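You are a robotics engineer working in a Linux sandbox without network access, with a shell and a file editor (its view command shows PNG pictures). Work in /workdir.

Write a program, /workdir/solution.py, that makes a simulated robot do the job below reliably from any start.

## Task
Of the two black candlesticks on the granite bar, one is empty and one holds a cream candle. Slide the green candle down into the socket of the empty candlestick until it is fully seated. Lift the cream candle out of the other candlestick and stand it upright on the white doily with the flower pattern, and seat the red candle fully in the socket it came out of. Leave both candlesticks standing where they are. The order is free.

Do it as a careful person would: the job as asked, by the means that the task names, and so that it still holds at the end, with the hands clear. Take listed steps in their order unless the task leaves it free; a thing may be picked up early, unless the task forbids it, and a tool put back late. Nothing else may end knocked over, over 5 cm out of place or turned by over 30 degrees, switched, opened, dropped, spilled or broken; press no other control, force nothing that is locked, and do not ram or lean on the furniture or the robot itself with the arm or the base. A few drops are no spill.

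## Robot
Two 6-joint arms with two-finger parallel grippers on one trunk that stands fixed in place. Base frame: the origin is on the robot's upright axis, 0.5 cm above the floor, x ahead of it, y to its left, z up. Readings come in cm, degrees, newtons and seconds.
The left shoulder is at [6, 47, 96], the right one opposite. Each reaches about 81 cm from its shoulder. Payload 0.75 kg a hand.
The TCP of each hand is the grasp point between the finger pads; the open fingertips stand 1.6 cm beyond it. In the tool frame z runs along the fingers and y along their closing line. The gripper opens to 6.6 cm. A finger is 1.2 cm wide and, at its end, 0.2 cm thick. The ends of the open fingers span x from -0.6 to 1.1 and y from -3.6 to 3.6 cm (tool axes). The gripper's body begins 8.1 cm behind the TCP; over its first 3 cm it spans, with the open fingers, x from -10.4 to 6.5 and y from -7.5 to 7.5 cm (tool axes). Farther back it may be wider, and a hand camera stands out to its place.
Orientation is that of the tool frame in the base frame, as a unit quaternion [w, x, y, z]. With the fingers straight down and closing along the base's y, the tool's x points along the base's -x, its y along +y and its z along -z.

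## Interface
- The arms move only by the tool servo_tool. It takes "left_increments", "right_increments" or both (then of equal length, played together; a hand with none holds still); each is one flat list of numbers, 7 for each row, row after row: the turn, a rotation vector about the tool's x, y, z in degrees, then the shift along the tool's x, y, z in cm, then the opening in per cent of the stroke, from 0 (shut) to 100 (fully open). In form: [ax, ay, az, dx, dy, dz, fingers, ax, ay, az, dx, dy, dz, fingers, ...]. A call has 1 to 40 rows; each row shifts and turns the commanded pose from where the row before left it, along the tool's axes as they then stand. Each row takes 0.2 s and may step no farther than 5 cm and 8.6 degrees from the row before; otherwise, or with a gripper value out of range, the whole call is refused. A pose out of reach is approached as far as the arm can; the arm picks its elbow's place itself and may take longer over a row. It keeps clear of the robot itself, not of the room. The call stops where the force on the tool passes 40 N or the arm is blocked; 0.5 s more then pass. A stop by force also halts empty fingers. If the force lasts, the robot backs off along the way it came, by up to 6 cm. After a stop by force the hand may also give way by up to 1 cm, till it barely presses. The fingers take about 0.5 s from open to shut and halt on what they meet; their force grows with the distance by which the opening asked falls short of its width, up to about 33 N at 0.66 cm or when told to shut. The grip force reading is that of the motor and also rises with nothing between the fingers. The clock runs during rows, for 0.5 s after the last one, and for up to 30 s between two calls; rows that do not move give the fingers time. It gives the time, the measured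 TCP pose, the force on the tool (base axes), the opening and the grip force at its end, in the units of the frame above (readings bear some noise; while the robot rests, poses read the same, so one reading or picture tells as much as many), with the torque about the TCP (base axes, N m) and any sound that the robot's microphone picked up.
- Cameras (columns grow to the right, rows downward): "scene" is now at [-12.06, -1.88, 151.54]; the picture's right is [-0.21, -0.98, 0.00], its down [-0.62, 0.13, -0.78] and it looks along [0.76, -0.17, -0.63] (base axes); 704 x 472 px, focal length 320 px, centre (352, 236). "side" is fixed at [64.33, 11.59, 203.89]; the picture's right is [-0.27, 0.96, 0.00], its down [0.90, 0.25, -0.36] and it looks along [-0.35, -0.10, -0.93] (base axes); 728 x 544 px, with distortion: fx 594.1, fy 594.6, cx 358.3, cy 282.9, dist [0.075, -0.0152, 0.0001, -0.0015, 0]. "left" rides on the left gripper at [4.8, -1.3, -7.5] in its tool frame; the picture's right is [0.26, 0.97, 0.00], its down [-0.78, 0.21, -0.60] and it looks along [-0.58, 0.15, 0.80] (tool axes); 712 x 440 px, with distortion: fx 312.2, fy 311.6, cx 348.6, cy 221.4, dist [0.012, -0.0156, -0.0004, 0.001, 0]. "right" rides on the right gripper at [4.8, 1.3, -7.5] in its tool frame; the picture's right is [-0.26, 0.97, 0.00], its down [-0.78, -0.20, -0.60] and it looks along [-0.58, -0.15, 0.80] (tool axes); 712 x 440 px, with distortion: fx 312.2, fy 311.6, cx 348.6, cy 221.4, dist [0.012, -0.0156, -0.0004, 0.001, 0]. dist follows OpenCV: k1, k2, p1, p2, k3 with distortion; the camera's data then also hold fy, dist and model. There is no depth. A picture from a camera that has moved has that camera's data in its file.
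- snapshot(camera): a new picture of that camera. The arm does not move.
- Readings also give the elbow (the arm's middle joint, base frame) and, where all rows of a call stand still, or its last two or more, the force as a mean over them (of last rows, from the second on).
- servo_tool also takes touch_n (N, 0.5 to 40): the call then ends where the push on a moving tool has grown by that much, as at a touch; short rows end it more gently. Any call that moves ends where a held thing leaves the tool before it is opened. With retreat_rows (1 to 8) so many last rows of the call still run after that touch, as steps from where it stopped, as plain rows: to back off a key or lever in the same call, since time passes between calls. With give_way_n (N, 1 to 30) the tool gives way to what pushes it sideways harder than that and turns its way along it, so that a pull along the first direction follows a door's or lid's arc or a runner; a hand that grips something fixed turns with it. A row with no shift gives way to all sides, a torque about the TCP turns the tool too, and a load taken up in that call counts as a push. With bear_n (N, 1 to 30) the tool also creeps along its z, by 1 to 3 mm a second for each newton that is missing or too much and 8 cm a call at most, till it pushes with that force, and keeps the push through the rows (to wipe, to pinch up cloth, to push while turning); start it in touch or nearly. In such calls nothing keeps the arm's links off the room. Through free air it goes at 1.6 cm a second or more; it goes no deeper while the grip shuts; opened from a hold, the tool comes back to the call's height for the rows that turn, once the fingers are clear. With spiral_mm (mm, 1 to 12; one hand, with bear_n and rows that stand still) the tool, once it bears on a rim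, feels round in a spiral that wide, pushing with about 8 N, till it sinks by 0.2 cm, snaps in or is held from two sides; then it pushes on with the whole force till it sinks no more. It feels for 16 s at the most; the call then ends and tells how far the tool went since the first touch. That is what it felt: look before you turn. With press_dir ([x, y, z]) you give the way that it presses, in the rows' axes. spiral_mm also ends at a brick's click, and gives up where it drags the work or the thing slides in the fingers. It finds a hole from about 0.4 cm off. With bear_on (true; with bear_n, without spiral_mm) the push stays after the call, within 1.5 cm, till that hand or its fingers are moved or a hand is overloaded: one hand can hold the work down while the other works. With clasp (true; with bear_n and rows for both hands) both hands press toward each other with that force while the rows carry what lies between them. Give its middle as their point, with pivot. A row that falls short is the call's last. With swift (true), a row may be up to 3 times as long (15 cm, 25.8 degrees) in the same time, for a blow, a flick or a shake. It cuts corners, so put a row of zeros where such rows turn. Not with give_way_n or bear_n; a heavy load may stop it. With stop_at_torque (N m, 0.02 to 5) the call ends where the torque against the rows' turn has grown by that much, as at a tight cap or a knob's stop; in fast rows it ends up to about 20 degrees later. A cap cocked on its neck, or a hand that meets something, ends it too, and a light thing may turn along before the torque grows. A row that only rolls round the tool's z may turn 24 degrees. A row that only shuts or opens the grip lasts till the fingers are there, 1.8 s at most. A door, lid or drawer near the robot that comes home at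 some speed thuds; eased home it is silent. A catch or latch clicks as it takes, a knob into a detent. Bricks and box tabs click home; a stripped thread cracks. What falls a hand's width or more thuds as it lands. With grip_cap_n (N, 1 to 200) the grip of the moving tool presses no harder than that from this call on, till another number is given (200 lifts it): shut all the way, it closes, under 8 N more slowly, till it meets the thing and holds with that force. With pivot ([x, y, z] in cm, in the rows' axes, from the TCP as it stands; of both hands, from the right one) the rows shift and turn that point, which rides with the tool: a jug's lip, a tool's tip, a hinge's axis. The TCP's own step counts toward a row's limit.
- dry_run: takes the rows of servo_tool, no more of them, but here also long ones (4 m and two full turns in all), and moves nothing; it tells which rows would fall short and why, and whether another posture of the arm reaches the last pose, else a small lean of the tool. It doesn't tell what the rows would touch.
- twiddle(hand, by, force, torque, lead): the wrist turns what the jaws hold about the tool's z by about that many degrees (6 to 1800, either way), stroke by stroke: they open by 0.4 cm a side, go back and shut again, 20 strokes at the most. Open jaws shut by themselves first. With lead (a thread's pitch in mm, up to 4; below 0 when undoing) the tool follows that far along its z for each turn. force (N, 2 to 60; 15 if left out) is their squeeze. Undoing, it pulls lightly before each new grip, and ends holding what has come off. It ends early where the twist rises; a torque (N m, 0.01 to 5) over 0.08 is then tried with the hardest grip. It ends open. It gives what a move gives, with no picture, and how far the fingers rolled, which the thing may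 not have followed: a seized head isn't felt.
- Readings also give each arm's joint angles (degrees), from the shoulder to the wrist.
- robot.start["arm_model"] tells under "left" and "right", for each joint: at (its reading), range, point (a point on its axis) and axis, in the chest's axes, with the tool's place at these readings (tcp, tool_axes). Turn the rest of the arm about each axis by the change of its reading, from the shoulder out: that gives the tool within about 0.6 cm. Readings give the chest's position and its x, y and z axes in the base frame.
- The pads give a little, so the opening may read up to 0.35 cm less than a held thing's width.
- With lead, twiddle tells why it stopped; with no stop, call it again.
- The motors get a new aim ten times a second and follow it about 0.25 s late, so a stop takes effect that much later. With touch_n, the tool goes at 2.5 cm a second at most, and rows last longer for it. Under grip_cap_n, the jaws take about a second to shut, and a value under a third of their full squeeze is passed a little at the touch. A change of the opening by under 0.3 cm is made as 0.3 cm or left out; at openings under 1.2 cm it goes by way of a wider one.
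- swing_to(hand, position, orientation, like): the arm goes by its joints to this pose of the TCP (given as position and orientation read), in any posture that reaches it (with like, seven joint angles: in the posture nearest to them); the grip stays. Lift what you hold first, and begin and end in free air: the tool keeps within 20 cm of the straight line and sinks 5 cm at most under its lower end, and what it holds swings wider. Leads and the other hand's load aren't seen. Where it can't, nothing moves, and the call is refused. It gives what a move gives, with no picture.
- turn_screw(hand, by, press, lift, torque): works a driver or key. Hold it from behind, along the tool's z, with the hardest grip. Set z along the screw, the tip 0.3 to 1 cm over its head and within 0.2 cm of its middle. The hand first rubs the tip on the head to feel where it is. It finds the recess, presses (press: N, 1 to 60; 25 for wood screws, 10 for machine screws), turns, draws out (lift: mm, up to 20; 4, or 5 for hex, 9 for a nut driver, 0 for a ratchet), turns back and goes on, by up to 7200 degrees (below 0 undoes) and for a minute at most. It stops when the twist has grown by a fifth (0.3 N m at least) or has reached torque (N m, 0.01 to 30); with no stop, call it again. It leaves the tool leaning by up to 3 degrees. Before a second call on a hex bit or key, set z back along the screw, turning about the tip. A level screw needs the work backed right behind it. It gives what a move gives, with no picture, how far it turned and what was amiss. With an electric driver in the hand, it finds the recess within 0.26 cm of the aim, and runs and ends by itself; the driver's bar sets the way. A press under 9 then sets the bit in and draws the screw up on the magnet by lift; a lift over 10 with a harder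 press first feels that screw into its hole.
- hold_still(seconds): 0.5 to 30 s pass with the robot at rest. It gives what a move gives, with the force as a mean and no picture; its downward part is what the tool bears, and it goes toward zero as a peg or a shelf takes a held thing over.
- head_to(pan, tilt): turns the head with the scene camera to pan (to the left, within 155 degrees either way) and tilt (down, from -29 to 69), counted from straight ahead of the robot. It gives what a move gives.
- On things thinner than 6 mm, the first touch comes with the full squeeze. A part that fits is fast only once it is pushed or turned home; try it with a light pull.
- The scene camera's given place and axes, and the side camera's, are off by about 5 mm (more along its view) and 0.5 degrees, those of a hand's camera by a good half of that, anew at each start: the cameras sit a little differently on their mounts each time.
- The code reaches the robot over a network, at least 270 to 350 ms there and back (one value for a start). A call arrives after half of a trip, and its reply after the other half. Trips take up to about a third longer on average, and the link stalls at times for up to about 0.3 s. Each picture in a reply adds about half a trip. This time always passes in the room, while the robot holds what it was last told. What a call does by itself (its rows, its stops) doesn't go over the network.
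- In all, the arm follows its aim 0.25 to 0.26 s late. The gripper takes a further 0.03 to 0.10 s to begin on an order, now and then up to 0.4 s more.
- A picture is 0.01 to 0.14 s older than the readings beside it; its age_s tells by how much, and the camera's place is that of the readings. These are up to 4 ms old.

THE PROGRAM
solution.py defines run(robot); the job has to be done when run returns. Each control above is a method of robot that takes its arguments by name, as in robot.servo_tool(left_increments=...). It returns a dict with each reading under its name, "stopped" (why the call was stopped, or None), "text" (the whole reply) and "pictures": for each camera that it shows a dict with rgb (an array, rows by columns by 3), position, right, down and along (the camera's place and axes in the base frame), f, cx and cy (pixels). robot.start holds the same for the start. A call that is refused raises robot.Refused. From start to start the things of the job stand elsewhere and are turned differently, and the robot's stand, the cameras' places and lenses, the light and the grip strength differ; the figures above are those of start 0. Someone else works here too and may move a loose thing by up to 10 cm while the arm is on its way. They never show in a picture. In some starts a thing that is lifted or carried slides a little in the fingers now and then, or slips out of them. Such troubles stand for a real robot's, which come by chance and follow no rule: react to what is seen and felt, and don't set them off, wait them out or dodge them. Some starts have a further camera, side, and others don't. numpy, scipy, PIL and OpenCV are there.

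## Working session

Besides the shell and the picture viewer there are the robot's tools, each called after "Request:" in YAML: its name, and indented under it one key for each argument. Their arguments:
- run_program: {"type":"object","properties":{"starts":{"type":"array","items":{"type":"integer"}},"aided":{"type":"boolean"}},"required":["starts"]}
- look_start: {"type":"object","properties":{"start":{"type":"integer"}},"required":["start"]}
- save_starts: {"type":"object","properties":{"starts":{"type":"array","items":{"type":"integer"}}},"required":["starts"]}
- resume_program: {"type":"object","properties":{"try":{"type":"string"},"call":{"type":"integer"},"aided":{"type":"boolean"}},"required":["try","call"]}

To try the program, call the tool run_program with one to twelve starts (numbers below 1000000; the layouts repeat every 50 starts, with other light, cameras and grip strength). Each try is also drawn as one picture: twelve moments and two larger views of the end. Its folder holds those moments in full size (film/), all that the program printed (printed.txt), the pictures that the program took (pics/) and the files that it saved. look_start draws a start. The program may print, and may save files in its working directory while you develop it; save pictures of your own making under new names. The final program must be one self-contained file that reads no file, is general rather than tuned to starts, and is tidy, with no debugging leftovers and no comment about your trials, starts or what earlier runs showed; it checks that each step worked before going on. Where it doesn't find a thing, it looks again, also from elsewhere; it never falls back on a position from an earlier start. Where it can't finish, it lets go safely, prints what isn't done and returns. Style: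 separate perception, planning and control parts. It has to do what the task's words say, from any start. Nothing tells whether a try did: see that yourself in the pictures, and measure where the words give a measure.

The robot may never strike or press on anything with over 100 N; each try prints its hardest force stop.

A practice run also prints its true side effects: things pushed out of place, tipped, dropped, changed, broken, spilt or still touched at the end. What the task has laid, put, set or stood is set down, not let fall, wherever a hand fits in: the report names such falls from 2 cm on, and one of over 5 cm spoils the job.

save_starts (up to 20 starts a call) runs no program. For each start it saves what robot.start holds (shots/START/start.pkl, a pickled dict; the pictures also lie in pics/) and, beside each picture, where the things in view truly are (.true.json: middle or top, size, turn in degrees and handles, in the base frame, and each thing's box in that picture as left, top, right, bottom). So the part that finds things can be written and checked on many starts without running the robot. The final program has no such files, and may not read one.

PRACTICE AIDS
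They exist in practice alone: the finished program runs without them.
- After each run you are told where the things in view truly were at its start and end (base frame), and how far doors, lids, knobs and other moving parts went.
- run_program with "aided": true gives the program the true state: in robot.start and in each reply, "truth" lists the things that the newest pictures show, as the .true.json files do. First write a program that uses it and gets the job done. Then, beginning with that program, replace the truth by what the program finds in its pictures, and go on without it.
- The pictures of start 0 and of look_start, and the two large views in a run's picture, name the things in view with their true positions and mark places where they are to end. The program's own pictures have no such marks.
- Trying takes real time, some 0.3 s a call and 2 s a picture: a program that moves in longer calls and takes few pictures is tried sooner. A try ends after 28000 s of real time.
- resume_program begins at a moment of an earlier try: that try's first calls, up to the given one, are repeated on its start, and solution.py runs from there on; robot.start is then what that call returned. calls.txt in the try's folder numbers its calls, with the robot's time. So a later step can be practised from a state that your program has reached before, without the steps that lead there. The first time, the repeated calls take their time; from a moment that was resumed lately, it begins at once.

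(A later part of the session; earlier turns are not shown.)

```bash
cd /workdir && cat src/c_plan.py
```

```text
# ------------------------------------------------------------------- planning

STAND_OFF, LIFT = 9.0, 4.0
EASY, TOO_RISKY = 1.5, 12.0
# The tool's axes in a candle's frame: across its side at any pitch, or on its two ends; and the turns about its axis.
GRIPS = np.concatenate([tool_axes(0.0, np.radians(np.arange(-178, 180, 4))),
                        tool_axes(0.0, 0.0) @ rotation(np.outer([-0.5, 0.5], np.pi * UP))])
SPINS = rotation(np.outer(np.radians(np.arange(0, 360, 6)), UP))


def barrier(value, least, ample):
    """No cost from ample on, 1 at least, and steeply more below that."""
    short = np.maximum(ample - value, 0) / (ample - least)
    return short ** 2 + 30 * np.maximum(short - 1, 0)


def strain(link, p, R):
    """A cost that grows near full stretch, the joints' ends and singular postures."""
    joints, wrist, _ = link.solve(p, R)
    q, reach = np.degrees(joints), wrist - link.shoulder
    margins = [(link.upper + link.fore - np.linalg.norm(reach, axis=-1), 1.0, 4.0),
               (np.linalg.norm(reach[..., :2], axis=-1), 7, 15), (81 - q[..., 1], 3, 10), (166 - q[..., 2], 8, 20),
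               (175 - abs(q[..., 3]), 30, 80), (q[..., 4], 10, 26), (122 - q[..., 4], 4, 10),
               (175 - abs(q[..., 5]), 12, 45)]
    return sum(barrier(*margin) for margin in margins)


class Room:
    """What an arm has to keep clear of."""
    STICK_GAPS = 0.1 * cv2.distanceTransform(
        cv2.fillPoly(np.ones((400, 200), np.uint8), [np.int32(np.round(10 * STICK_SHAPE))], 0), cv2.DIST_L2, 5)

    def __init__(self, world, side, without):
        self.bar = world.pose("bar").p[2]
        self.doily = world.pose("doily") if "doily" in world else None
        poses = {name: world.pose(name) for name in world.things() if name not in without}
        self.sticks = [poses[name].p for name in STICKS if name in poses]
        self.balls = [(poses[name].apply(MIDDLE), 3.3) for name in CANDLES if name in poses]
        self.balls.append((world.pose(SIDES[1 - SIDES.index(side)]).apply(-10 * UP), 11.0))

    def gap(self, centres, radii):
        """The least distance between a set of spheres and the things."""
        gaps = [np.linalg.norm(centres - centre, axis=-1) - radius for centre, radius in self.balls]
        for foot in self.sticks:
            x, y, z = np.moveaxis(10 * (centres - foot), -1, 0)
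            gaps.append(self.STICK_GAPS[z.clip(0, 399).astype(int), np.hypot(x, y).clip(0, 199).astype(int)])
        return (np.min(gaps, axis=0) - radii).min(-1)

    def cost(self, centres, radii, ample, over_bar):
        """Cost of nearness to the things, to the bar, and to the bottles and the fridge beyond the doily."""
        total = 2 * barrier(self.gap(centres, radii), 1.2, ample)
        total += barrier((centres[..., 2] - radii).min(-1) - self.bar, *over_bar)
        if self.doily:
            beyond = (centres - self.doily.p) @ self.doily.R[:, 0] + radii
            total += barrier(DOILY_HALF[0] + 2.0 - beyond.max(-1), 1.0, 7.0)
        return total


@dataclass
class Station:
    """A pose at which a candle is taken or put, with the least cost and the tool's axes for each hand and grip."""
    support: str
    pose: Pose
    costs: np.ndarray
    axes: np.ndarray


@dataclass
class Transfer:
    """How one hand brings a candle from a source pose to a goal on a support: the tool's axes at both."""
    cost: float
    side: str
    source: Pose
    take: np.ndarray
    support: str
    goal: Pose
    put: np.ndarray


def is_seated(world, colour, stick):
    pose = world.relative(stick, colour)
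    return pose.p[2] < SEAT_H + 0.5 and pose.R[2, 2] > np.cos(np.radians(8))


def stands_on_doily(world, colour):
    pose = world.relative("doily", colour)
    return pose.R[2, 2] > 0.99 and (abs(pose.p[:2]) < DOILY_HALF - CANDLE_R - 1.5).all()


def grip_point(pose, R):
    """Where a tool with axes R grips a candle: toward the nearer end, or on both ends above the wick."""
    along = pose.R[:, 2] @ R
    return pose.apply(MIDDLE) - 1.2 * np.clip(3 * along[..., 2:], -1, 1) * pose.R[:, 2] + 1.6 * along[..., 1:2] ** 2 * UP


def station(world, colour, support, pose, slant, extra=0.0):
    """Weighs all ways to handle a candle at a pose. Fingers that slant down by about that angle are preferred."""
    every = pose.R @ SPINS @ GRIPS[:, None]
    usable = (every[..., 2, 2] < -0.2) & (abs(every[..., 2, 1]) < 0.01)
    if support in STICKS:
        usable &= abs(np.degrees(bearing(every)[1]) - 48) < 28
    R = every[usable]
    (heading, pitch), back = bearing(R), -R[..., 2]
    p = grip_point(pose, R) + np.array([0 * back, 0.5 * STAND_OFF * back, STAND_OFF * back, 0 * back + LIFT * UP])
    liking = extra + 0.75 * (np.minimum(pitch, np.pi - pitch) - slant) ** 2 + 0.2 * (pitch > np.pi / 2)
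    costs = np.full((len(SIDES), *usable.shape), np.inf)
    for k, side in enumerate(SIDES):
        link, room = world.links[side], Room(world, side, (colour, support))
        x, y, _ = pose.p - link.shoulder
        cost = liking + 0.3 * (1 - np.cos(heading - np.arctan2(y, x))) + strain(link, p, R).max(0)
        fit = cost < TOO_RISKY
        cost[fit] += room.cost(link.bulk(p[:, fit], R[fit]), link.radii, 5.0, (0.6, 1.8)).max(0)
        costs[k, usable] = cost
    return Station(support, pose, costs.min(-1), every[np.arange(len(GRIPS)), costs.argmin(-1)])


def source_station(world, colour, slant):
    """The station where a candle is now; in a hand, only that hand and grip are left."""
    holder, pose = world.parent(colour), world.pose(colour)
    if holder not in SIDES:
        return station(world, colour, holder, Pose(pose.p, at_rest(pose.p, pose.R[:, 2]).R), slant)
    costs = np.full((len(SIDES), len(GRIPS)), np.inf)
    costs[SIDES.index(holder), np.argmax(GRIPS[:, 2] @ world.relative(holder, colour).R[:, 2])] = 0
    return Station(holder, pose, costs, np.broadcast_to(world.pose(holder).R, (*costs.shape, 3, 3)))


def goals_on(world, target, colour):
    """Places with their extra costs: a candlestick's seat, the doily's inner part, or free room on the bar."""
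    if target in STICKS:
        return [(world.pose(target).apply(SEAT_H * UP), 0.0)]
    if target == "doily":
        return [(world.pose("doily").apply(np.array([x, y, 0.1])), 0.01 * (x * x + y * y))
                for x in (-8, -4, 0, 4) for y in (-6, -3, 0, 3, 6)]
    places = np.mgrid[18:80:6, -42:43:6, 0:1].reshape(3, -1).T + world.pose("bar").p
    gaps = Room(world, SIDES[0], (colour,)).gap((places + MIDDLE)[:, None], CANDLE_R)
    return [(place, 0.3 * ramp(inset, 16, 7))
            for place, inset, gap in zip(places, world.inset(places), gaps) if inset > 7 and gap > 4]


def plan_transfer(world, colour, target, slant):
    """The first of up to three transfers that bring a candle to its target, by way of the bar if that is easier."""
    source = source_station(world, colour, slant)
    ends = [station(world, colour, target if target in STICKS else "bar", at_rest(place, UP), slant, extra)
            for place, extra in goals_on(world, target, colour)]
    direct = onward = np.array([end.costs for end in ends])
    if (source.costs + direct).min() > EASY:
        axes = [UP] if source.pose.R[2, 2] > 0.7 else [UP, *level_directions(45)]
        ends += [station(world, colour, "bar", at_rest(place, axis), slant, extra + 0.6 - 0.3 * axis[2])
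                 for place, extra in goals_on(world, "bar", colour) for axis in axes]
        relays = np.array([end.costs for end in ends[len(direct):]])
        for _ in range(2):
            onward = np.concatenate([direct, relays + (relays + onward.min(0)).min((1, 2), keepdims=True)])
    totals = source.costs + onward
    k, hand, grip = np.unravel_index(totals.argmin(), totals.shape)
    return Transfer(totals.min(), SIDES[hand], source.pose, source.axes[hand, grip],
                    ends[k].support, ends[k].pose, ends[k].axes[hand, grip])


def vantages(link):
    """Tool poses high over the bar's edge, from where the hand's camera overlooks it."""
    return [Pose(np.array([x, -link.inward * y, 126.0]), tool_axes(*np.radians([link.inward * heading, pitch])))
            for x, y, heading, pitch in ((27, 38, 50, 70), (26, 20, 35, 76), (40, 22, 70, 76))]


class Router:
    """Finds clear ways for one hand and its load. A waypoint is x, y, z, heading and pitch."""

    def __init__(self, world, side):
        colour = world.load(side)
        self.world, self.link, self.room = world, world.links[side], Room(world, side, (colour,))
        self.load = world.relative(side, colour).apply(MIDDLE) if colour else None
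        self.upright = colour and world.pose(colour).R[2, 2] > 0.9

    def waypoint(self, pose):
        heading, pitch = bearing(pose.R)
        return np.r_[pose.p, np.unwrap([self.link.joints(pose)[0], heading])[1], pitch]

    def hazard(self, way):
        p, R = way[..., :3], tool_axes(way[..., 3], way[..., 4])
        centres, radii = self.link.bulk(p, R), self.link.radii
        if self.load is not None:
            centres, radii = np.concatenate([centres, (p + R @ self.load)[..., None, :]], -2), np.r_[radii, 3.3]
        return strain(self.link, p, R) + self.room.cost(centres, radii, 7.0, (1.0, 3.0))

    def safest(self, poses):
        return min(poses, key=lambda pose: self.hazard(self.waypoint(pose)))

    def clear_of(self, pose):
        """The end of the straight way out from among the things: up with a load, else backward."""
        cm = np.arange(10.0)
        way = self.waypoint(pose) + cm[:, None] * np.r_[-pose.R[:, 2] if self.load is None else UP, 0, 0]
        return way[(self.hazard(way) + 0.15 * cm).argmin()]

    def appraise(self, knots):
        """The costs and the greatest hazards of the ways through sets of knots."""
        legs = np.diff(knots, axis=1)
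        ways = (knots[:, :-1, None] + np.linspace(0, 1, 8)[1:, None] * legs[:, :, None]).reshape(len(knots), -1, 5)
        lengths, hazards = np.linalg.norm(legs * [1, 1, 1, 20, 20], axis=-1), self.hazard(ways)
        costs = hazards.max(1) + 2 * hazards.mean(1) + 0.01 * lengths.sum(1) + 0.0004 * (lengths ** 2).sum(1)
        if self.load is not None:
            costs += 3 * (ramp(self.world.inset(ways[..., :3]), 16, -4) ** 2).mean(1)
        return costs, hazards.max(1)

    def route(self, start, end):
        """A way between two tool poses as (risk, poses), by a cross-entropy search over three via points."""
        line = np.linspace(self.clear_of(start), self.clear_of(end), 5)
        inner = np.array([0, 1, 1, 1, 0])[:, None]
        home = inner * np.r_[unit((self.link.shoulder - line[2, :3]) * [1, 1, 0]), 0, 0]
        rise = inner * (self.room.bar + 40 - line) * [0, 0, 1, 0, 0]
        random = np.random.default_rng(0)
        best = (np.inf, None, None)
        for mean in (line, line + 12 * home, line + rise + 5 * home):
            width = inner * [6, 6, 6, 0.25, 0.0 if self.upright else 0.2]
            for _ in range(10):
                knots = mean + width * random.standard_normal((60, 5, 5))
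                knots[0] = mean
                costs, risks = self.appraise(knots)
                elite = costs.argsort()[:8]
                if costs[elite[0]] < best[0]:
                    best = (costs[elite[0]], risks[elite[0]], knots[elite[0]])
                mean, width = knots[elite].mean(0), (width + knots[elite].std(0)) / 2
        vias = [Pose(knot[:3], tool_axes(*knot[3:])) for knot in best[2][1:-1]]
        return best[1], [Pose(line[0, :3], start.R), *vias, Pose(line[-1, :3], end.R), end]


def socket_viewpoints(seat, R):
    """Tool poses beside a socket, from where the held candle doesn't hide it."""
    return [Pose(seat - R @ [-1.5, aside, 12.5], R) for aside in (-9.2, 9.2)]
```

```bash
cd /workdir && cat src/d_control.py && cat src/z_dev.py && cat dev/build.sh
```

```text
# -------------------------------------------------------------------- control

class Setback(Exception):
    """A step didn't go as planned."""


def tool_reading(reply, side):
    w, x, y, z = reply[side + "_orientation"]
    return Pose(np.array(reply[side + "_position"], float), Rotation.from_quat([x, y, z, w]).as_matrix())


class Arm:
    """Moves one hand to true poses. Each joint's command leads it by the slack that friction leaves."""

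    def __init__(self, robot, world, side):
        self.robot, self.world, self.side, self.link = robot, world, side, world.links[side]
        self.command = tool_reading(robot.start, side)
        self.bias, self.ways = np.zeros(6), np.zeros(6)
        self.fingers = 100.0
        self.note(robot.start)

    @property
    def pose(self):
        return self.world.pose(self.side)

    @property
    def holding(self):
        return self.fingers == 0 and self.world.openings[self.side] > 4.0

    def note(self, reply):
        for side, link in self.world.links.items():
            self.world.note_arm(side, link.joints(tool_reading(reply, side)), reply[side + "_grip_width"])

    def send(self, aims):
        held, steps = self.holding, in_steps([self.command, *aims], 4.5, 8.0)
        for first in range(0, len(steps) - 1, 40):
            batch = steps[first:first + 41]
            changes = [before.inverse() @ after for before, after in zip(batch, batch[1:])]
            rows = [[*np.degrees(rotation_vector(change.R)), *change.p, self.fingers] for change in changes]
            reply = self.robot.servo_tool(**{self.side + "_increments": np.ravel(rows).tolist()})
            self.note(reply)
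            self.command = batch[-1]
            if reply["stopped"]:
                self.command = tool_reading(reply, self.side)
                self.bias -= self.lead(self.pose)
                raise Setback(reply["stopped"])
        if held and self.fingers == 0 and not self.holding:
            raise Setback("the candle left the fingers")

    def lead(self, pose):
        reach = np.linalg.norm((pose.p - self.link.shoulder)[:2])
        slack = np.array([0.06, 0.021 * reach, 0.38, 0.2, 0.13, 0.1])
        return self.bias + np.radians(self.ways * slack - [0, 0.021 * reach, 0, 0, 0, 0])

    def aim(self, before, joints):
        """The command that takes the true joints from one set of angles on to another."""
        self.ways = np.where(abs(joints - before) > np.radians(0.04), np.sign(joints - before), self.ways)
        offsets = self.world.x[self.world.slots[self.side]]
        return self.link.pose(joints - offsets + self.lead(self.link.pose(joints)))

    def move(self, poses, cm=2.0, learn=0.7):
        """Goes through poses by straight lines, cm a row, and learns from what it falls short."""
        joints = [self.link.joints(step) for step in in_steps([self.pose, *poses], cm, 2.5 * cm)]
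        aims = [self.aim(before, after) for before, after in zip(joints, joints[1:])]
        self.send(aims + aims[-1:])
        self.bias += learn * np.clip(joints[-1] - self.link.joints(self.pose), -0.03, 0.03)

    def trim(self, point, shift):
        """Shifts a point of the tool a little on the level, by the joints that have little friction."""
        joints, easy = self.link.joints(self.pose), np.eye(6)[[0, 3, 4]]
        levers = [(self.link.pose(joints + 1e-3 * turn).apply(point) - self.pose.apply(point)) / 1e-3 for turn in easy]
        rows = np.vstack([np.transpose(levers) * [[1], [1], [0.2]], 2.0 * np.eye(3)])
        turns = np.linalg.lstsq(rows, np.r_[shift * [1, 1, 0.2], 0, 0, 0], rcond=None)[0] @ easy
        lead = self.lead(self.pose)
        self.aim(joints, joints + turns)
        self.send([self.link.pose(self.link.joints(self.command) + turns + self.lead(self.pose) - lead)] * 2)

    def bring(self, point, place, within, cm=0.6):
        """Brings a point of the tool to a place without turning the tool, and corrects what is left."""
        for _ in range(7):
            shift = place - self.pose.apply(point)
            if abs(shift[2]) > 0.3 or np.linalg.norm(shift[:2]) > 0.5:
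                self.move([self.pose.shifted(shift)], cm)
            elif np.linalg.norm(shift[:2]) > within:
                self.trim(point, shift)
            else:
                return
        if np.linalg.norm(place - self.pose.apply(point)) > 0.7:
            raise Setback("the hand doesn't get to its place")

    def touch_down(self, most):
        """Sinks in short steps until the hand stops following, then takes the push off again."""
        start = self.pose
        for depth in np.arange(0.4, most + 0.4, 0.4):
            self.move([start.shifted(-depth * UP)], 0.25, learn=0)
            if self.pose.p[2] > start.p[2] - depth + 0.3:
                return
        raise Setback("nothing bears the candle")

    def grip(self, shut):
        self.fingers = 0.0 if shut else 100.0
        self.send([self.command] * 3)


class Job:
    """Carries out the steps and checks each of them."""
    SLANTS = np.radians([46, 46, 46, 46, 36, 54, 40, 50])

    def __init__(self, robot):
        self.robot = robot
        self.world = World({side: Linkage(side, robot.start) for side in SIDES})
        self.arms = {side: Arm(robot, self.world, side) for side in SIDES}
        self.room_cameras = [camera for camera in ("scene", "side") if camera in robot.start["pictures"]]
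        self.targets = {}

    def shoot(self, *cameras):
        return [self.world.shot(camera, self.robot.snapshot(camera=camera)["pictures"][camera]) for camera in cameras]

    def look(self, *cameras, need=()):
        """Updates the world from new pictures, which have to show the things named in need."""
        seen = self.world.track(self.shoot(*cameras), need)
        for name in need:
            if name not in seen:
                if self.world.parent(name) not in SIDES:
                    self.world.lose(name)
                raise Setback(f"{name}: not seen where it should be")
        return seen

    def survey(self, names):
        """Finds those of the named things that are missing, from more and more viewpoints."""
        world = self.world
        if world.missing(names):
            world.survey(self.shoot(*self.room_cameras))
        for k in range(3):
            for arm in self.arms.values():
                if world.missing(names) and not arm.holding:
                    self.make_way(arm.side)
                    self.attempt(self.travel, arm, vantages(arm.link)[k])
                    shots = self.shoot(arm.side, *self.room_cameras)
                    world.track(shots)
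                    world.survey(shots)

    def travel(self, arm, end, short=0.0):
        """Goes by a clear way toward a pose, and halts short of it by that many cm."""
        risk, poses = Router(self.world, arm.side).route(arm.pose, end)
        if risk > TOO_RISKY:
            raise Setback(f"no clear way for the {arm.side} hand")
        if short:
            poses = list(takewhile(lambda pose: np.linalg.norm(pose.p - end.p) > short, in_steps(poses, 1.9, 4.9)))
        arm.move(poses)

    def make_way(self, side=None):
        """Parks the hands, but for one side's."""
        for arm in self.arms.values():
            if arm.side != side and np.linalg.norm(arm.pose.p - vantages(arm.link)[0].p) > 16:
                self.travel(arm, vantages(arm.link)[0])

    def pick(self, colour, plan):
        world, arm = self.world, self.arms[plan.side]

        def grasp(back):
            pose = world.pose(colour)
            turn = turn_between(plan.source.R[:, 2], pose.R[:, 2])
            if np.linalg.norm(pose.p - plan.source.p) > 2.0 or np.linalg.norm(turn) > np.radians(25):
                raise Setback(f"the {colour} candle isn't as planned for")
            R = rotation(turn) @ plan.take
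            return Pose(grip_point(pose, R) - back * R[:, 2], R)

        if np.linalg.norm(arm.pose.p - grasp(STAND_OFF).p) > 21:
            self.travel(arm, grasp(STAND_OFF), short=10)
            self.look(arm.side, "scene")
        self.travel(arm, grasp(STAND_OFF))
        self.look(arm.side, need=[colour])
        arm.move([grasp(4.5)], 1.0)
        self.look(arm.side, need=[colour])
        arm.bring(TCP, grasp(4.0).p, 0.2)
        arm.bring(TCP, grasp(-0.2).p, 0.3)
        self.look(arm.side)
        arm.bring(TCP, grasp(-0.2).p, 0.2)
        arm.grip(True)
        if not arm.holding:
            raise Setback(f"the fingers missed the {colour} candle")
        world.hold(colour, arm.side)
        start = arm.pose
        for height in (0.7, 2.0, LIFT):
            arm.move([start.shifted(height * UP)], 0.5)
        self.look(arm.side, need=[colour])

    def goal(self, plan):
        if plan.support not in STICKS:
            return plan.goal.p
        seat = self.world.pose(plan.support).apply(SEAT_H * UP)
        if np.linalg.norm(seat - plan.goal.p) > 2.0:
            raise Setback("the candlestick isn't where it was")
        return seat

    def over_goal(self, colour, plan, height):
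        """The tool pose that holds the candle, as it now sits in the fingers, straight over its goal."""
        held = self.world.relative(plan.side, colour)
        R = rotation(turn_between(plan.put @ held.R[:, 2], plan.goal.R[:, 2])) @ plan.put
        return Pose(self.goal(plan) + height * UP - R @ held.p, R)

    def lower(self, colour, plan, height, within):
        self.arms[plan.side].bring(self.world.relative(plan.side, colour).p, self.goal(plan) + height * UP, within)

    def hover(self, colour, plan, within):
        """Carries the candle to just over its goal, and names what the hand's camera sees from there."""
        arm = self.arms[plan.side]
        self.travel(arm, self.over_goal(colour, plan, LIFT))
        self.look(arm.side, "scene", need=[colour])
        arm.move([self.over_goal(colour, plan, 2.6)], 0.5)
        self.lower(colour, plan, 2.0, within)
        return self.look(arm.side, need=[colour])

    def seat(self, colour, plan):
        """Lines the candle up with the socket and slides it down to the bottom."""
        world, arm, stick = self.world, self.arms[plan.side], plan.support
        if stick not in self.hover(colour, plan, 0.1):
            self.travel(arm, Router(world, arm.side).safest(socket_viewpoints(self.goal(plan), plan.put)))
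            self.look(arm.side, *self.room_cameras, need=[colour, stick])
            self.hover(colour, plan, 0.1)
        for _ in range(4):
            if np.linalg.norm(world.relative(stick, colour).p[:2]) > 0.15:
                self.lower(colour, plan, 2.0, 0.1)
                self.look(arm.side, need=[colour])
        arm.move([arm.pose.shifted(self.goal(plan) + 0.7 * UP - world.pose(colour).p)], 0.25, learn=0)
        arm.touch_down(2.0)
        self.look(arm.side)
        if not is_seated(world, colour, stick):
            raise Setback(f"the {colour} candle catches on the socket's rim")

    def put(self, colour, plan):
        world, arm = self.world, self.arms[plan.side]
        if plan.support in STICKS:
            self.seat(colour, plan)
        else:
            self.hover(colour, plan, 0.5)
            arm.touch_down(4.0)
        arm.grip(False)
        world.rest(colour, plan.support, world.pose(colour).apply(MIDDLE), 0.5, plan.goal.R[:, 2])
        arm.move([arm.pose.shifted(-STAND_OFF * arm.pose.R[:, 2])], 0.8)
        self.look(arm.side, need=[colour])

    def transfer(self, colour, target, slant):
        plan = plan_transfer(self.world, colour, target, slant)
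        if plan.cost > TOO_RISKY:
            raise Setback(f"no safe way to handle the {colour} candle")
        self.make_way(plan.side)
        if self.world.parent(colour) != plan.side:
            self.pick(colour, plan)
        self.put(colour, plan)

    def attempt(self, step, *arguments):
        """Runs a step and tells whether it worked."""
        try:
            step(*arguments)
            return True
        except (Setback, self.robot.Refused) as setback:
            print("Setback:", setback)
            return False

    def recover(self):
        """Opens fingers that are shut on nothing, and looks for what they have lost."""
        for arm in self.arms.values():
            colour = self.world.load(arm.side)
            if colour and not arm.holding:
                self.world.lose(colour)
            if not arm.holding and (colour or arm.fingers == 0):
                arm.grip(False)
                self.travel(arm, vantages(arm.link)[0])
                shots = self.shoot(arm.side, *self.room_cameras)
                self.world.track(shots)
                self.world.survey(shots)

    def is_done(self, colour):
        if self.world.missing((colour, self.targets[colour])) or colour in self.world.fallen:
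            return False
        if self.targets[colour] == "doily":
            return self.world.parent(colour) == "bar" and stands_on_doily(self.world, colour)
        return self.world.parent(colour) == self.targets[colour] and is_seated(self.world, colour, self.targets[colour])

    def place(self, colour):
        """Brings a candle to its target. If that keeps failing, sets it down on the bar."""
        world, target = self.world, self.targets[colour]
        needed = (colour, *STICKS, "doily")
        for slant in self.SLANTS:
            self.attempt(self.survey, needed)
            if self.is_done(colour) or world.missing(needed) or world.load(target) not in (None, colour):
                break
            was_held = world.parent(colour) in SIDES
            if not self.attempt(self.transfer, colour, target, slant):
                self.attempt(self.recover)
                if was_held:
                    self.set_aside(colour)
        self.set_aside(colour)

    def set_aside(self, colour):
        for slant in self.SLANTS[:3]:
            if self.world.parent(colour) in SIDES and not self.attempt(self.transfer, colour, "bar", slant):
                self.attempt(self.recover)

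    def inspect(self):
        """Takes the hands away and looks over the result."""
        self.make_way()
        shots = self.shoot(*SIDES, *self.room_cameras)
        self.world.find_bar_and_doily(shots)
        seen = self.world.track(shots)
        for colour in CANDLES:
            if colour in self.world and colour not in seen and self.world.tint_share(shots, colour) < 0.5:
                self.world.lose(colour)

    def run(self):
        world = self.world
        self.attempt(self.survey, world.missing())
        if world.missing(("cream", *STICKS, "doily")):
            print("Nothing is done. Not found:", ", ".join(world.missing()))
            return
        full = world.parent("cream")
        self.targets = {"green": STICKS[1 - STICKS.index(full)], "cream": "doily", "red": full}
        for _ in range(3):
            for colour in CANDLES:
                self.place(colour)
            if self.attempt(self.inspect) and all(map(self.is_done, CANDLES)):
                print("Done: the green and red candles are seated and the cream one stands on the doily.")
                return
        undone = [f"the {colour} candle isn't in its place" for colour in CANDLES if not self.is_done(colour)]
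        print("Not done:", "; ".join(undone) or "the hands aren't back at rest")


def run(robot):
    Job(robot).run()


# ---- development wrapper
_run = run
def run(robot):
    import pickle, traceback, time, builtins
    np.set_printoptions(precision=2, suppress=True, linewidth=200)
    log = []; out = open('dev.txt', 'w'); S = dict(truth=robot.start.get('truth'), n=0, calls=0, clock=0)
    def say(*a): builtins.print(*a, file=out, flush=True)
    def loud(*a): say('##', *a); builtins.print('[%d]' % S['calls'], *a)
    globals()['print'] = loud
    def slim(r):
        r = dict(r); r.pop('text', None)
        r['pictures'] = {c: {k: v for k, v in p.items() if k != 'rgb'} for c, p in (r.get('pictures') or {}).items()}
        if 'truth' in r: r['truth'] = [t for t in r['truth'] if 'magnet' not in t['name']]
        return r
    class Spy:
        Refused = robot.Refused
        start = robot.start if not NOSIDE else {**robot.start, 'pictures': {c: p for c, p in robot.start['pictures'].items() if c != 'side'}}
        def __getattr__(self, name):
            def call(**k):
                r = getattr(robot, name)(**k); S['calls'] += 1
                log.append((name, k, slim(r))); S['truth'] = r.get('truth'); S['clock'] = r.get('clock', S['clock'])
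                extra = [l for l in r.get('text', '').split('\n') if 'heard' in l.lower()]
                if extra: loud('SOUND', extra)
                for h in SIDES:
                    if h + '_wrist_force' in r: S[h] = np.linalg.norm(r[h + '_wrist_force'])
                return r
            return call
    def wrap(owner, name, after):
        f = owner[name] if isinstance(owner, dict) else getattr(owner, name)
        def g(*a, **k):
            r = f(*a, **k); after(r, *a, **k); return r
        owner.__setitem__(name, g) if isinstance(owner, dict) else setattr(owner, name, g)
    Q = []
    wrap(World, 'match', lambda q, w, shot, name: q is not None and Q.append('%s/%s %.2f' % (name[:2], shot.eye[:2], q)))
    def tracked(seen, w, shots, *a, **k):
        say('LOOK %d call %d t=%.0f' % (S['n'], S['calls'], S['clock']), ', '.join(Q[:24])); Q.clear()
        if S['truth']:
            e = []
            for n in w.things():
                P = w.pose(n); p = P.apply((SEAT_H if n in STICKS else 2.75) * UP)
                T = [t for t in S['truth'] if t['name'] == ('candlestick socket' if n in STICKS else 'votive candle')]
                if not T: continue
                t = min(T, key=lambda t: np.linalg.norm(t.get('top', t.get('centre')) - p))
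                e.append('%s%s' % (n[:2], p - t.get('top', t.get('centre'))) + (' tilt %.0f/%d' % (np.degrees(np.arccos(min(1, P.R[2, 2]))), t['tilt']) if n in CANDLES and (w.parent(n) != 'bar' or t['tilt'] or P.R[2, 2] < 0.9) else ''))
            for c in CANDLES:
                if w.parent(c) in SIDES:
                    C = [np.array(t['centre']) for t in S['truth'] if t['name'] == 'votive candle']; K = [np.array(t['top']) for t in S['truth'] if t['name'] == 'candlestick socket']
                    if C and K:
                        C = min(C, key=lambda p: np.linalg.norm(p - w.pose(c).p)); K = min(K, key=lambda p: np.linalg.norm(p - C))
                        if np.linalg.norm((C - K)[:2]) < 2: e.append('TRUE%s' % (C - K - 2.75 * UP))
            say('     err', ' '.join(e), [(t['centre'], t['tilt']) for t in S['truth'] if t['name'] == 'votive candle'] if w.missing() else '')
        for n in CANDLES:
            if w.parent(n) in SIDES:
                r = w.relative(n, w.parent(n)); say('     held', r.p, 'pitch %.1f roll %.1f' % tuple(np.degrees(np.arcsin(-r.R[2, :0:-1]))), [w.relative(s, n).p - SEAT_H * UP for s in STICKS if s in w and np.linalg.norm(w.relative(s, n).p[:2]) < 3])
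            elif w.parent(n) in STICKS and n in (seen or ()): say('     seated', n, w.relative(w.parent(n), n).p - SEAT_H * UP)
        for sh in shots:
            v = sh.view; im = np.uint8((v.tone * 15.9).clip(0, 255))[:, :, ::-1].copy(); im[~sh.free, 0] = 150
            for n in w.things():
                for p in v.outline(Body(n, w.relative(sh.eye, n)), w.depth_map(sh, n) > w.depth(sh, n, w.pose(n).p))[1]:
                    cv2.circle(im, tuple(np.round(p * 4).astype(int).tolist()), 4, (0, 255, 255) if seen is None or n in seen else (0, 0, 255), -1, shift=2)
            im = im[v.MARGIN:-v.MARGIN, v.MARGIN:-v.MARGIN]
            cv2.imwrite('o%03d_%s.jpg' % (S['n'], sh.eye[:2]), im[::-1, ::-1] if sh.eye[0] in 'lr' else im)
        log.append(('state', S['n'], (w.x.copy(), w.P.astype(float), {n: (m[0], m[1].p, m[1].R) for n, m in w.mounts.items()}, dict(w.joints), dict(w.openings)))); S['n'] += 1
    wrap(World, 'track', tracked); wrap(World, 'survey', tracked)
    wrap(Arm, 'move', lambda r, a, poses, *x, **k: say('   move', S['calls'], a.side[0], len(poses), 'to', poses[-1].p.round(1), 'off', a.pose.p - poses[-1].p, ''.join('-0+'[int(b) + 1] for b in a.ways), 'F%.0f' % S[a.side]))
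    wrap(Arm, 'trim', lambda r, a, point, shift: say('   trim', S['calls'], shift))
    wrap(Arm, 'grip', lambda r, a, shut: say('   grip', shut, a.world.openings[a.side]))
    hp = lambda R: np.degrees([np.arctan2(-R[0, 1], R[1, 1]), np.arctan2(-R[2, 2], -R[2, 0])]).round()
    wrap(globals(), 'plan_transfer', lambda p, w, c, *a, **k: say('PLAN', c, p.side, 'cost %.2f' % p.cost, hp(p.take), hp(p.put), p.support, p.goal.p, 'axes', p.source.R[:, 2], p.goal.R[:, 2]))
    wrap(Router, 'route', lambda r, ro, *a, **k: say('   route', 'inset %.0f' % min(ro.world.inset(p.p) for p in r[1]) if ro.load is not None else '', 'risk %.2f' % r[0]))
    if INJECT:
        rnd = np.random.default_rng(int(robot.start['pictures']['scene']['rgb'].sum()) + INJECT)
        due = {c: (rnd.uniform(0.05, 0.8), rnd.uniform(5, 35)) for c in rnd.choice(CANDLES, 2, replace=False)}
        plain = Arm.move
        def faulty(a, poses, *x, **k):
            c = a.world.load(a.side)
            if c in due and len(poses) > 4:
                share, tilt = due.pop(c); way = in_steps([a.pose, *poses], 1.9, 4.9); n = 1 + int(share * len(way))
                plain(a, way[:n] + [way[n].twisted(np.r_[0, 0, 0, np.radians(tilt) * unit(way[n].R @ np.r_[0, 0.5 * rnd.standard_normal(), rnd.standard_normal()])], way[n].p)])
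                a.fingers = 100.0; a.send([a.command] * 2); a.grip(True); plain(a, [way[n]])
                raise Setback('INJECTED drop of %s at %s' % (c, way[n].p.round()))
            plain(a, poses, *x, **k)
        Arm.move = faulty
    log.append(('start', {}, slim(robot.start)))
    t0 = time.process_time()
    try:
        _run(Spy())
    except Exception:
        loud(traceback.format_exc())
        raise
    finally:
        loud('end t=%.0f cpu=%.0f' % (S['clock'], time.process_time() - t0))
        pickle.dump(log, open('log.pkl', 'wb'))
cd /workdir; cat src/a_head.py src/b1_view.py src/b2_world.py src/c_plan.py src/d_control.py > solution.py
if [ "$1" != final ]; then cat src/z_dev.py >> solution.py; echo "NOSIDE, INJECT = ${1:-0}, ${2:-0}" >> solution.py; fi
python3 -c "import solution"; rm -rf __pycache__; wc -l solution.py
```

```bash
cd /workdir && ls dev runs runs/012* | head -100 && cat dev/surv.py dev/two.sh dev/seg.py dev/ed.py
```

```text
dev:
build.sh
cam.py
col.py
desc.py
ed.py
idp.py
innov.py
jo.py
kin.py
lag.py
m.png
mont.py
off.pkl
off.py
ov.py
plantest.py
prof.py
prof0.py
runs.py
seg.py
stat.py
summ.py
surv.py
top.py
truth.py
two.sh

runs:
003_start0
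004_start0
005_start2
005_start4
005_start7
005_start8
006_start7
007_start7
008_start7
009_start0
009_start2
009_start7
010_start1
010_start10
010_start3
010_start4
010_start5
010_start6
010_start8
010_start9
011_start0
012_start0
012_start15
012_start17
012_start29

runs/012_start0:
calls.txt
dev.txt
film
film.png
log.pkl
o000_sc.jpg
o001_le.jpg
o001_sc.jpg
o002_le.jpg
o002_sc.jpg
o003_ri.jpg
o003_sc.jpg
o004_ri.jpg
o005_ri.jpg
o006_ri.jpg
o007_ri.jpg
o007_sc.jpg
o008_ri.jpg
o008_sc.jpg
o009_ri.jpg
o009_sc.jpg
o010_ri.jpg
o011_ri.jpg
o012_ri.jpg
o013_ri.jpg
o013_sc.jpg
o014_ri.jpg
o014_sc.jpg
o015_ri.jpg
o015_sc.jpg
o016_ri.jpg
o017_ri.jpg
o018_ri.jpg
o019_ri.jpg
o020_ri.jpg
o020_sc.jpg
o021_ri.jpg
o022_ri.jpg
o023_le.jpg
o023_sc.jpg
o024_le.jpg
o025_le.jpg
o026_le.jpg
o027_le.jpg
import sys,time; sys.path.insert(0,'/workdir/dev')
from truth import load; from mont import mont
exec(''.join(open('/workdir/src/'+f).read() for f in['a_head.py','b1_view.py','b2_world.py']))
np.set_printoptions(precision=2,suppress=True,linewidth=200)
def read(r,h):
    q=r[h+'_orientation']; return Pose(np.array(r[h+'_position']),Rotation.from_quat(q[1:]+q[:1]).as_matrix())
def make(st):
    w=World({h:Linkage(h,st) for h in SIDES})
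    for h in SIDES: w.note_arm(h,w.links[h].joints(read(st,h)),6.6)
    return w
if __name__=='__main__':
  cv2.setNumThreads(1)
  cams=sys.argv[2].split(',')
  om=World.match; LOG=[]
  def m(self,shot,name):
    q=om(self,shot,name); LOG.append((name,q,self.pose(name).p)); return q
  World.match=m
  for k in eval('np.r_[%s]'%sys.argv[1]):
    st,T=load(k); t=time.time(); w=make(st); shots=[w.shot(c,st['pictures'][c]) for c in cams]; LOG.clear(); w.survey(shots); out=[]
    def err(n,p): return min(np.linalg.norm((T[a]-p)[:2]) for a in (['E','F'] if n in STICKS else [n]))
    for n in(*STICKS,*CANDLES,'doily'):
        good=[q for a,q,p in LOG if a==n and q is not None and err(n,p)<2.5]; bad=[q for a,q,p in LOG if a==n and q is not None and err(n,p)>=2.5]
        out.append('%s %s q%.2f/%.2f'%(n[:2],'%.1f'%err(n,w.pose(n).p) if n in w else 'XXX',max(good+[0]),max(bad+[0])))
    if all(s in w for s in STICKS) and 'cream' in w: assert np.linalg.norm(w.pose(STICKS[0]).p-w.pose(STICKS[1]).p)>10
    c=T['corners']; ye=np.degrees(np.arccos(unit(c[1]-c[0])@w.pose('doily').R[:,0])) if 'doily' in w else -1
    print('%2d'%k,' '.join(o[:6] for o in out),w.relative('doily','bar end').p[:2].round(),'yaw %.0f'%ye,'z %.2f'%(w.pose('bar').p[2]-T['z']),'%.0fs'%(time.time()-t),flush=True)
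export OMP_NUM_THREADS=1 OPENBLAS_NUM_THREADS=1
python3 $1 0:20 $2 > /tmp/a.txt 2>&1 & python3 $1 20:40 $2 > /tmp/b.txt 2>&1; wait; cat /tmp/a.txt /tmp/b.txt
import sys,re
# seg.py RUN first last [names]
a,b=int(sys.argv[2]),int(sys.argv[3]); keep=sys.argv[4].split(',') if len(sys.argv)>4 else []; n=0
for l in open('runs/%s/dev.txt'%sys.argv[1]):
    l=l.rstrip(); m=re.match(r'(?:LOOK \d+ call|   move|   trim) (\d+)',l)
    if m: n=int(m[1])
    if a<=n<=b:
        if l.startswith('     err'):
            if not keep: continue
            l='  err '+' '.join(x for x in re.findall(r'\w+\[[^\]]*\](?: tilt \S+)?',l) if x[:2] in keep+['TR'])+(l[l.index('[(['):] if '[([' in l else '')
        if l.startswith('     seated') and not any(k in l for k in keep): continue
        print(re.sub(r'array|(?<=[ \[]) +','',l)[:230])
def sub(f,a,b):
    f='/workdir/src/'+f; s=open(f).read(); assert s.count(a)==1,(s.count(a),a); open(f,'w').write(s.replace(a,b))
def between(f,a,z,b):
    f='/workdir/src/'+f; s=open(f).read(); assert s.count(a)==1,(s.count(a),a); i=s.index(a); j=s.index(z,i+1) if z else len(s); open(f,'w').write(s[:i]+b+s[j:])
```

View /workdir/start0/pics/000_scene.png

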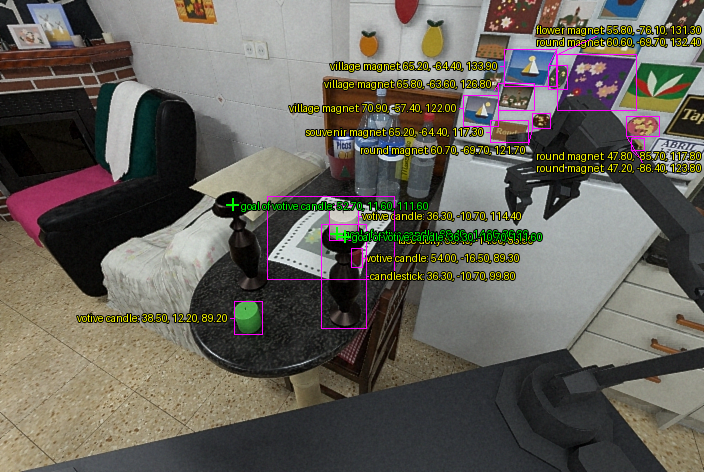

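```bash
cd /workdir && cat dev/truth.py && bash dev/two.sh dev/surv.py scene
```

```text
import json,pickle,glob,numpy as np
def load(s):
    st=pickle.load(open(f'/workdir/shots/{s}/start.pkl','rb'))
    th=json.load(open(f'/workdir/shots/{s}/pics/000_scene.true.json'))['things']
    T=dict(green=np.array(th[0]['centre']),E=np.array(th[1]['top']),cream=np.array(th[2]['centre']),doily=np.array(th[3]['centre']),corners=np.array(th[3]['own_corners']),red=np.array(th[4]['centre']),F=np.array(th[5]['top']),z=th[0]['foot_top_z'][0],all=th)
    return st,T
if __name__=='__main__':
  for s in range(40):
    st,T=load(s)
    d=lambda a,b:np.linalg.norm(T[a][:2]-T[b][:2])
    L=np.array([6,47]);R=np.array([6,-47])
    c=T['corners'];yaw=np.degrees(np.arctan2(*(c[1]-c[0])[1::-1]))
    print(s,'side' in st['pictures'],'z',T['z'],'yaw %.0f'%yaw,'G',T['green'][:2],'E',T['E'][:2],'F',T['F'][:2],'R',T['red'][:2],'D',T['doily'][:2],'GE %.0f GF %.0f EF %.0f RF %.0f RE %.0f'%(d('green','E'),d('green','F'),d('E','F'),d('red','F'),d('red','E')),'| L: G %.0f E %.0f F %.0f'%tuple(np.linalg.norm(T[k][:2]-L) for k in ['green','E','F']),'R: G %.0f F %.0f R %.0f D %.0f'%tuple(np.linalg.norm(T[k][:2]-R) for k in ['green','F','red','doily']))
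 0 fi 0.8 se 0.7 cr 0.7 gr 0.7 re XXX do 1.6 [-27.   1.] yaw 1 z -0.21 2s
 1 fi 1.0 se 1.1 cr 1.1 gr 1.0 re 1.1 do 1.4 [-11.  13.] yaw 1 z 0.26 2s
 2 fi 0.5 se 0.5 cr 0.5 gr 0.5 re 0.6 do 0.9 [-27.   1.] yaw 3 z 0.09 2s
 3 fi 0.6 se 0.6 cr 0.6 gr 0.7 re 0.9 do 1.2 [-28.   1.] yaw 2 z 0.54 3s
 4 fi 1.2 se 1.4 cr 1.2 gr 1.2 re 1.5 do 1.8 [-27.   0.] yaw 3 z -0.08 3s
 5 fi 0.7 se 0.7 cr 0.7 gr 0.7 re 0.7 do 1.4 [-27.   1.] yaw 2 z 0.00 2s
 6 fi 0.3 se 0.1 cr 0.1 gr 0.3 re 0.2 do 0.4 [-26.   2.] yaw 1 z 0.64 2s
 7 fi 1.0 se 1.3 cr 1.0 gr 1.1 re 1.1 do 1.6 [-26.   1.] yaw 1 z 0.76 2s
 8 fi 0.6 se 0.7 cr 0.6 gr 0.6 re 0.7 do 0.6 [-27.  -0.] yaw 4 z 1.10 3s
 9 fi 1.1 se 1.2 cr 1.1 gr 1.3 re 1.0 do 0.6 [-26.   1.] yaw 3 z -0.40 3s
10 fi 1.4 se 1.6 cr 1.4 gr 1.4 re 1.6 do 2.7 [-28.   1.] yaw 2 z -0.02 3s
11 fi 0.9 se 0.7 cr 0.7 gr 0.9 re 0.9 do 0.7 [-27.   2.] yaw 2 z 0.57 2s
12 fi 1.0 se 1.1 cr 1.0 gr 1.0 re 1.2 do 1.4 [-27.   2.] yaw 1 z 0.07 3s
13 fi 0.1 se 0.1 cr 0.1 gr 0.1 re 0.3 do 0.1 [-26.   1.] yaw 3 z -0.32 2s
14 fi 0.9 se 0.8 cr 0.8 gr 0.9 re 1.1 do 1.9 [-28.   1.] yaw 1 z 0.18 3s
15 fi 0.8 se 0.8 cr 0.8 gr 0.9 re 0.9 do 0.4 [-26.   2.] yaw 1 z 0.62 3s
16 fi 1.8 se 1.6 cr 1.6 gr 1.7 re 1.8 do 1.8 [-26.   1.] yaw 2 z 0.76 2s
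17 fi 1.3 se 1.3 cr 1.3 gr 1.1 re 1.3 do 1.9 [-27.   4.] yaw 1 z 0.61 2s
18 fi 0.9 se 1.0 cr 0.9 gr 0.9 re 1.0 do 1.7 [-26.   2.] yaw 2 z -0.49 3s
19 fi 0.5 se 0.3 cr 0.5 gr 0.4 re 0.4 do 0.7 [-26.   2.] yaw 1 z 0.60 2s
20 fi 0.9 se 0.7 cr 0.7 gr 0.8 re 0.9 do 1.1 [-26.   1.] yaw 2 z -0.36 2s
21 fi 0.9 se 0.9 cr 0.9 gr 0.9 re 0.9 do 1.0 [-27.   1.] yaw 2 z -0.04 3s
22 fi 0.4 se 0.5 cr 0.4 gr 0.4 re 0.5 do 0.6 [-28.   0.] yaw 2 z -0.16 2s
23 fi 0.9 se 1.1 cr 0.9 gr 0.8 re 1.1 do 1.6 [-27.   2.] yaw 3 z -0.33 2s
24 fi 0.3 se 0.3 cr 0.3 gr 0.2 re 0.4 do 1.1 [-27.   1.] yaw 2 z 0.55 3s
25 fi 0.4 se 0.4 cr 0.4 gr 0.5 re 0.5 do 1.1 [-28.   2.] yaw 1 z 0.20 3s
26 fi 0.8 se 0.8 cr 0.8 gr 0.9 re 1.1 do 1.8 [-27.   2.] yaw 1 z -0.02 2s
27 fi 0.7 se 0.6 cr 0.6 gr 0.8 re 0.5 do 1.2 [-26.   1.] yaw 2 z -0.04 2s
28 fi 0.8 se 0.7 cr 0.7 gr 0.9 re 0.9 do 0.8 [-27.   1.] yaw 1 z -0.48 2s
29 fi 0.9 se 0.9 cr 0.9 gr 0.9 re 0.9 do 0.8 [-27.   1.] yaw 1 z -0.55 3s
30 fi 1.4 se 1.2 cr 1.2 gr 1.2 re 1.4 do 1.6 [-26.   3.] yaw 0 z 0.43 2s
31 fi 0.9 se 0.6 cr 0.6 gr 0.7 re 0.7 do 1.5 [-27.   2.] yaw 1 z -0.30 2s
32 fi 1.3 se 0.8 cr 0.8 gr 1.1 re 1.0 do 2.1 [-28.   2.] yaw 1 z -0.06 2s
33 fi 0.7 se 0.6 cr 0.6 gr 0.6 re 0.9 do 1.0 [-26.   2.] yaw 2 z 0.01 2s
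34 fi 1.5 se 1.7 cr 1.5 gr 1.6 re 1.7 do 2.2 [-28.   3.] yaw 0 z 0.43 2s
35 fi 0.7 se 0.6 cr 0.6 gr 0.5 re 0.7 do 1.3 [-27.   1.] yaw 2 z -0.35 2s
36 fi 0.4 se 0.4 cr 0.4 gr 0.3 re 0.5 do 0.6 [-26.   1.] yaw 1 z 0.03 3s
37 fi 0.6 se 0.8 cr 0.6 gr 0.7 re 0.8 do 0.5 [-26.   3.] yaw 0 z 0.07 2s
38 fi 0.1 se 0.3 cr 0.3 gr 0.3 re 0.1 do 0.3 [-27.  -0.] yaw 2 z -0.30 2s
39 fi 0.2 se 0.3 cr 0.2 gr 0.3 re 0.1 do 0.2 [-26.   2.] yaw 1 z 0.50 3s
```

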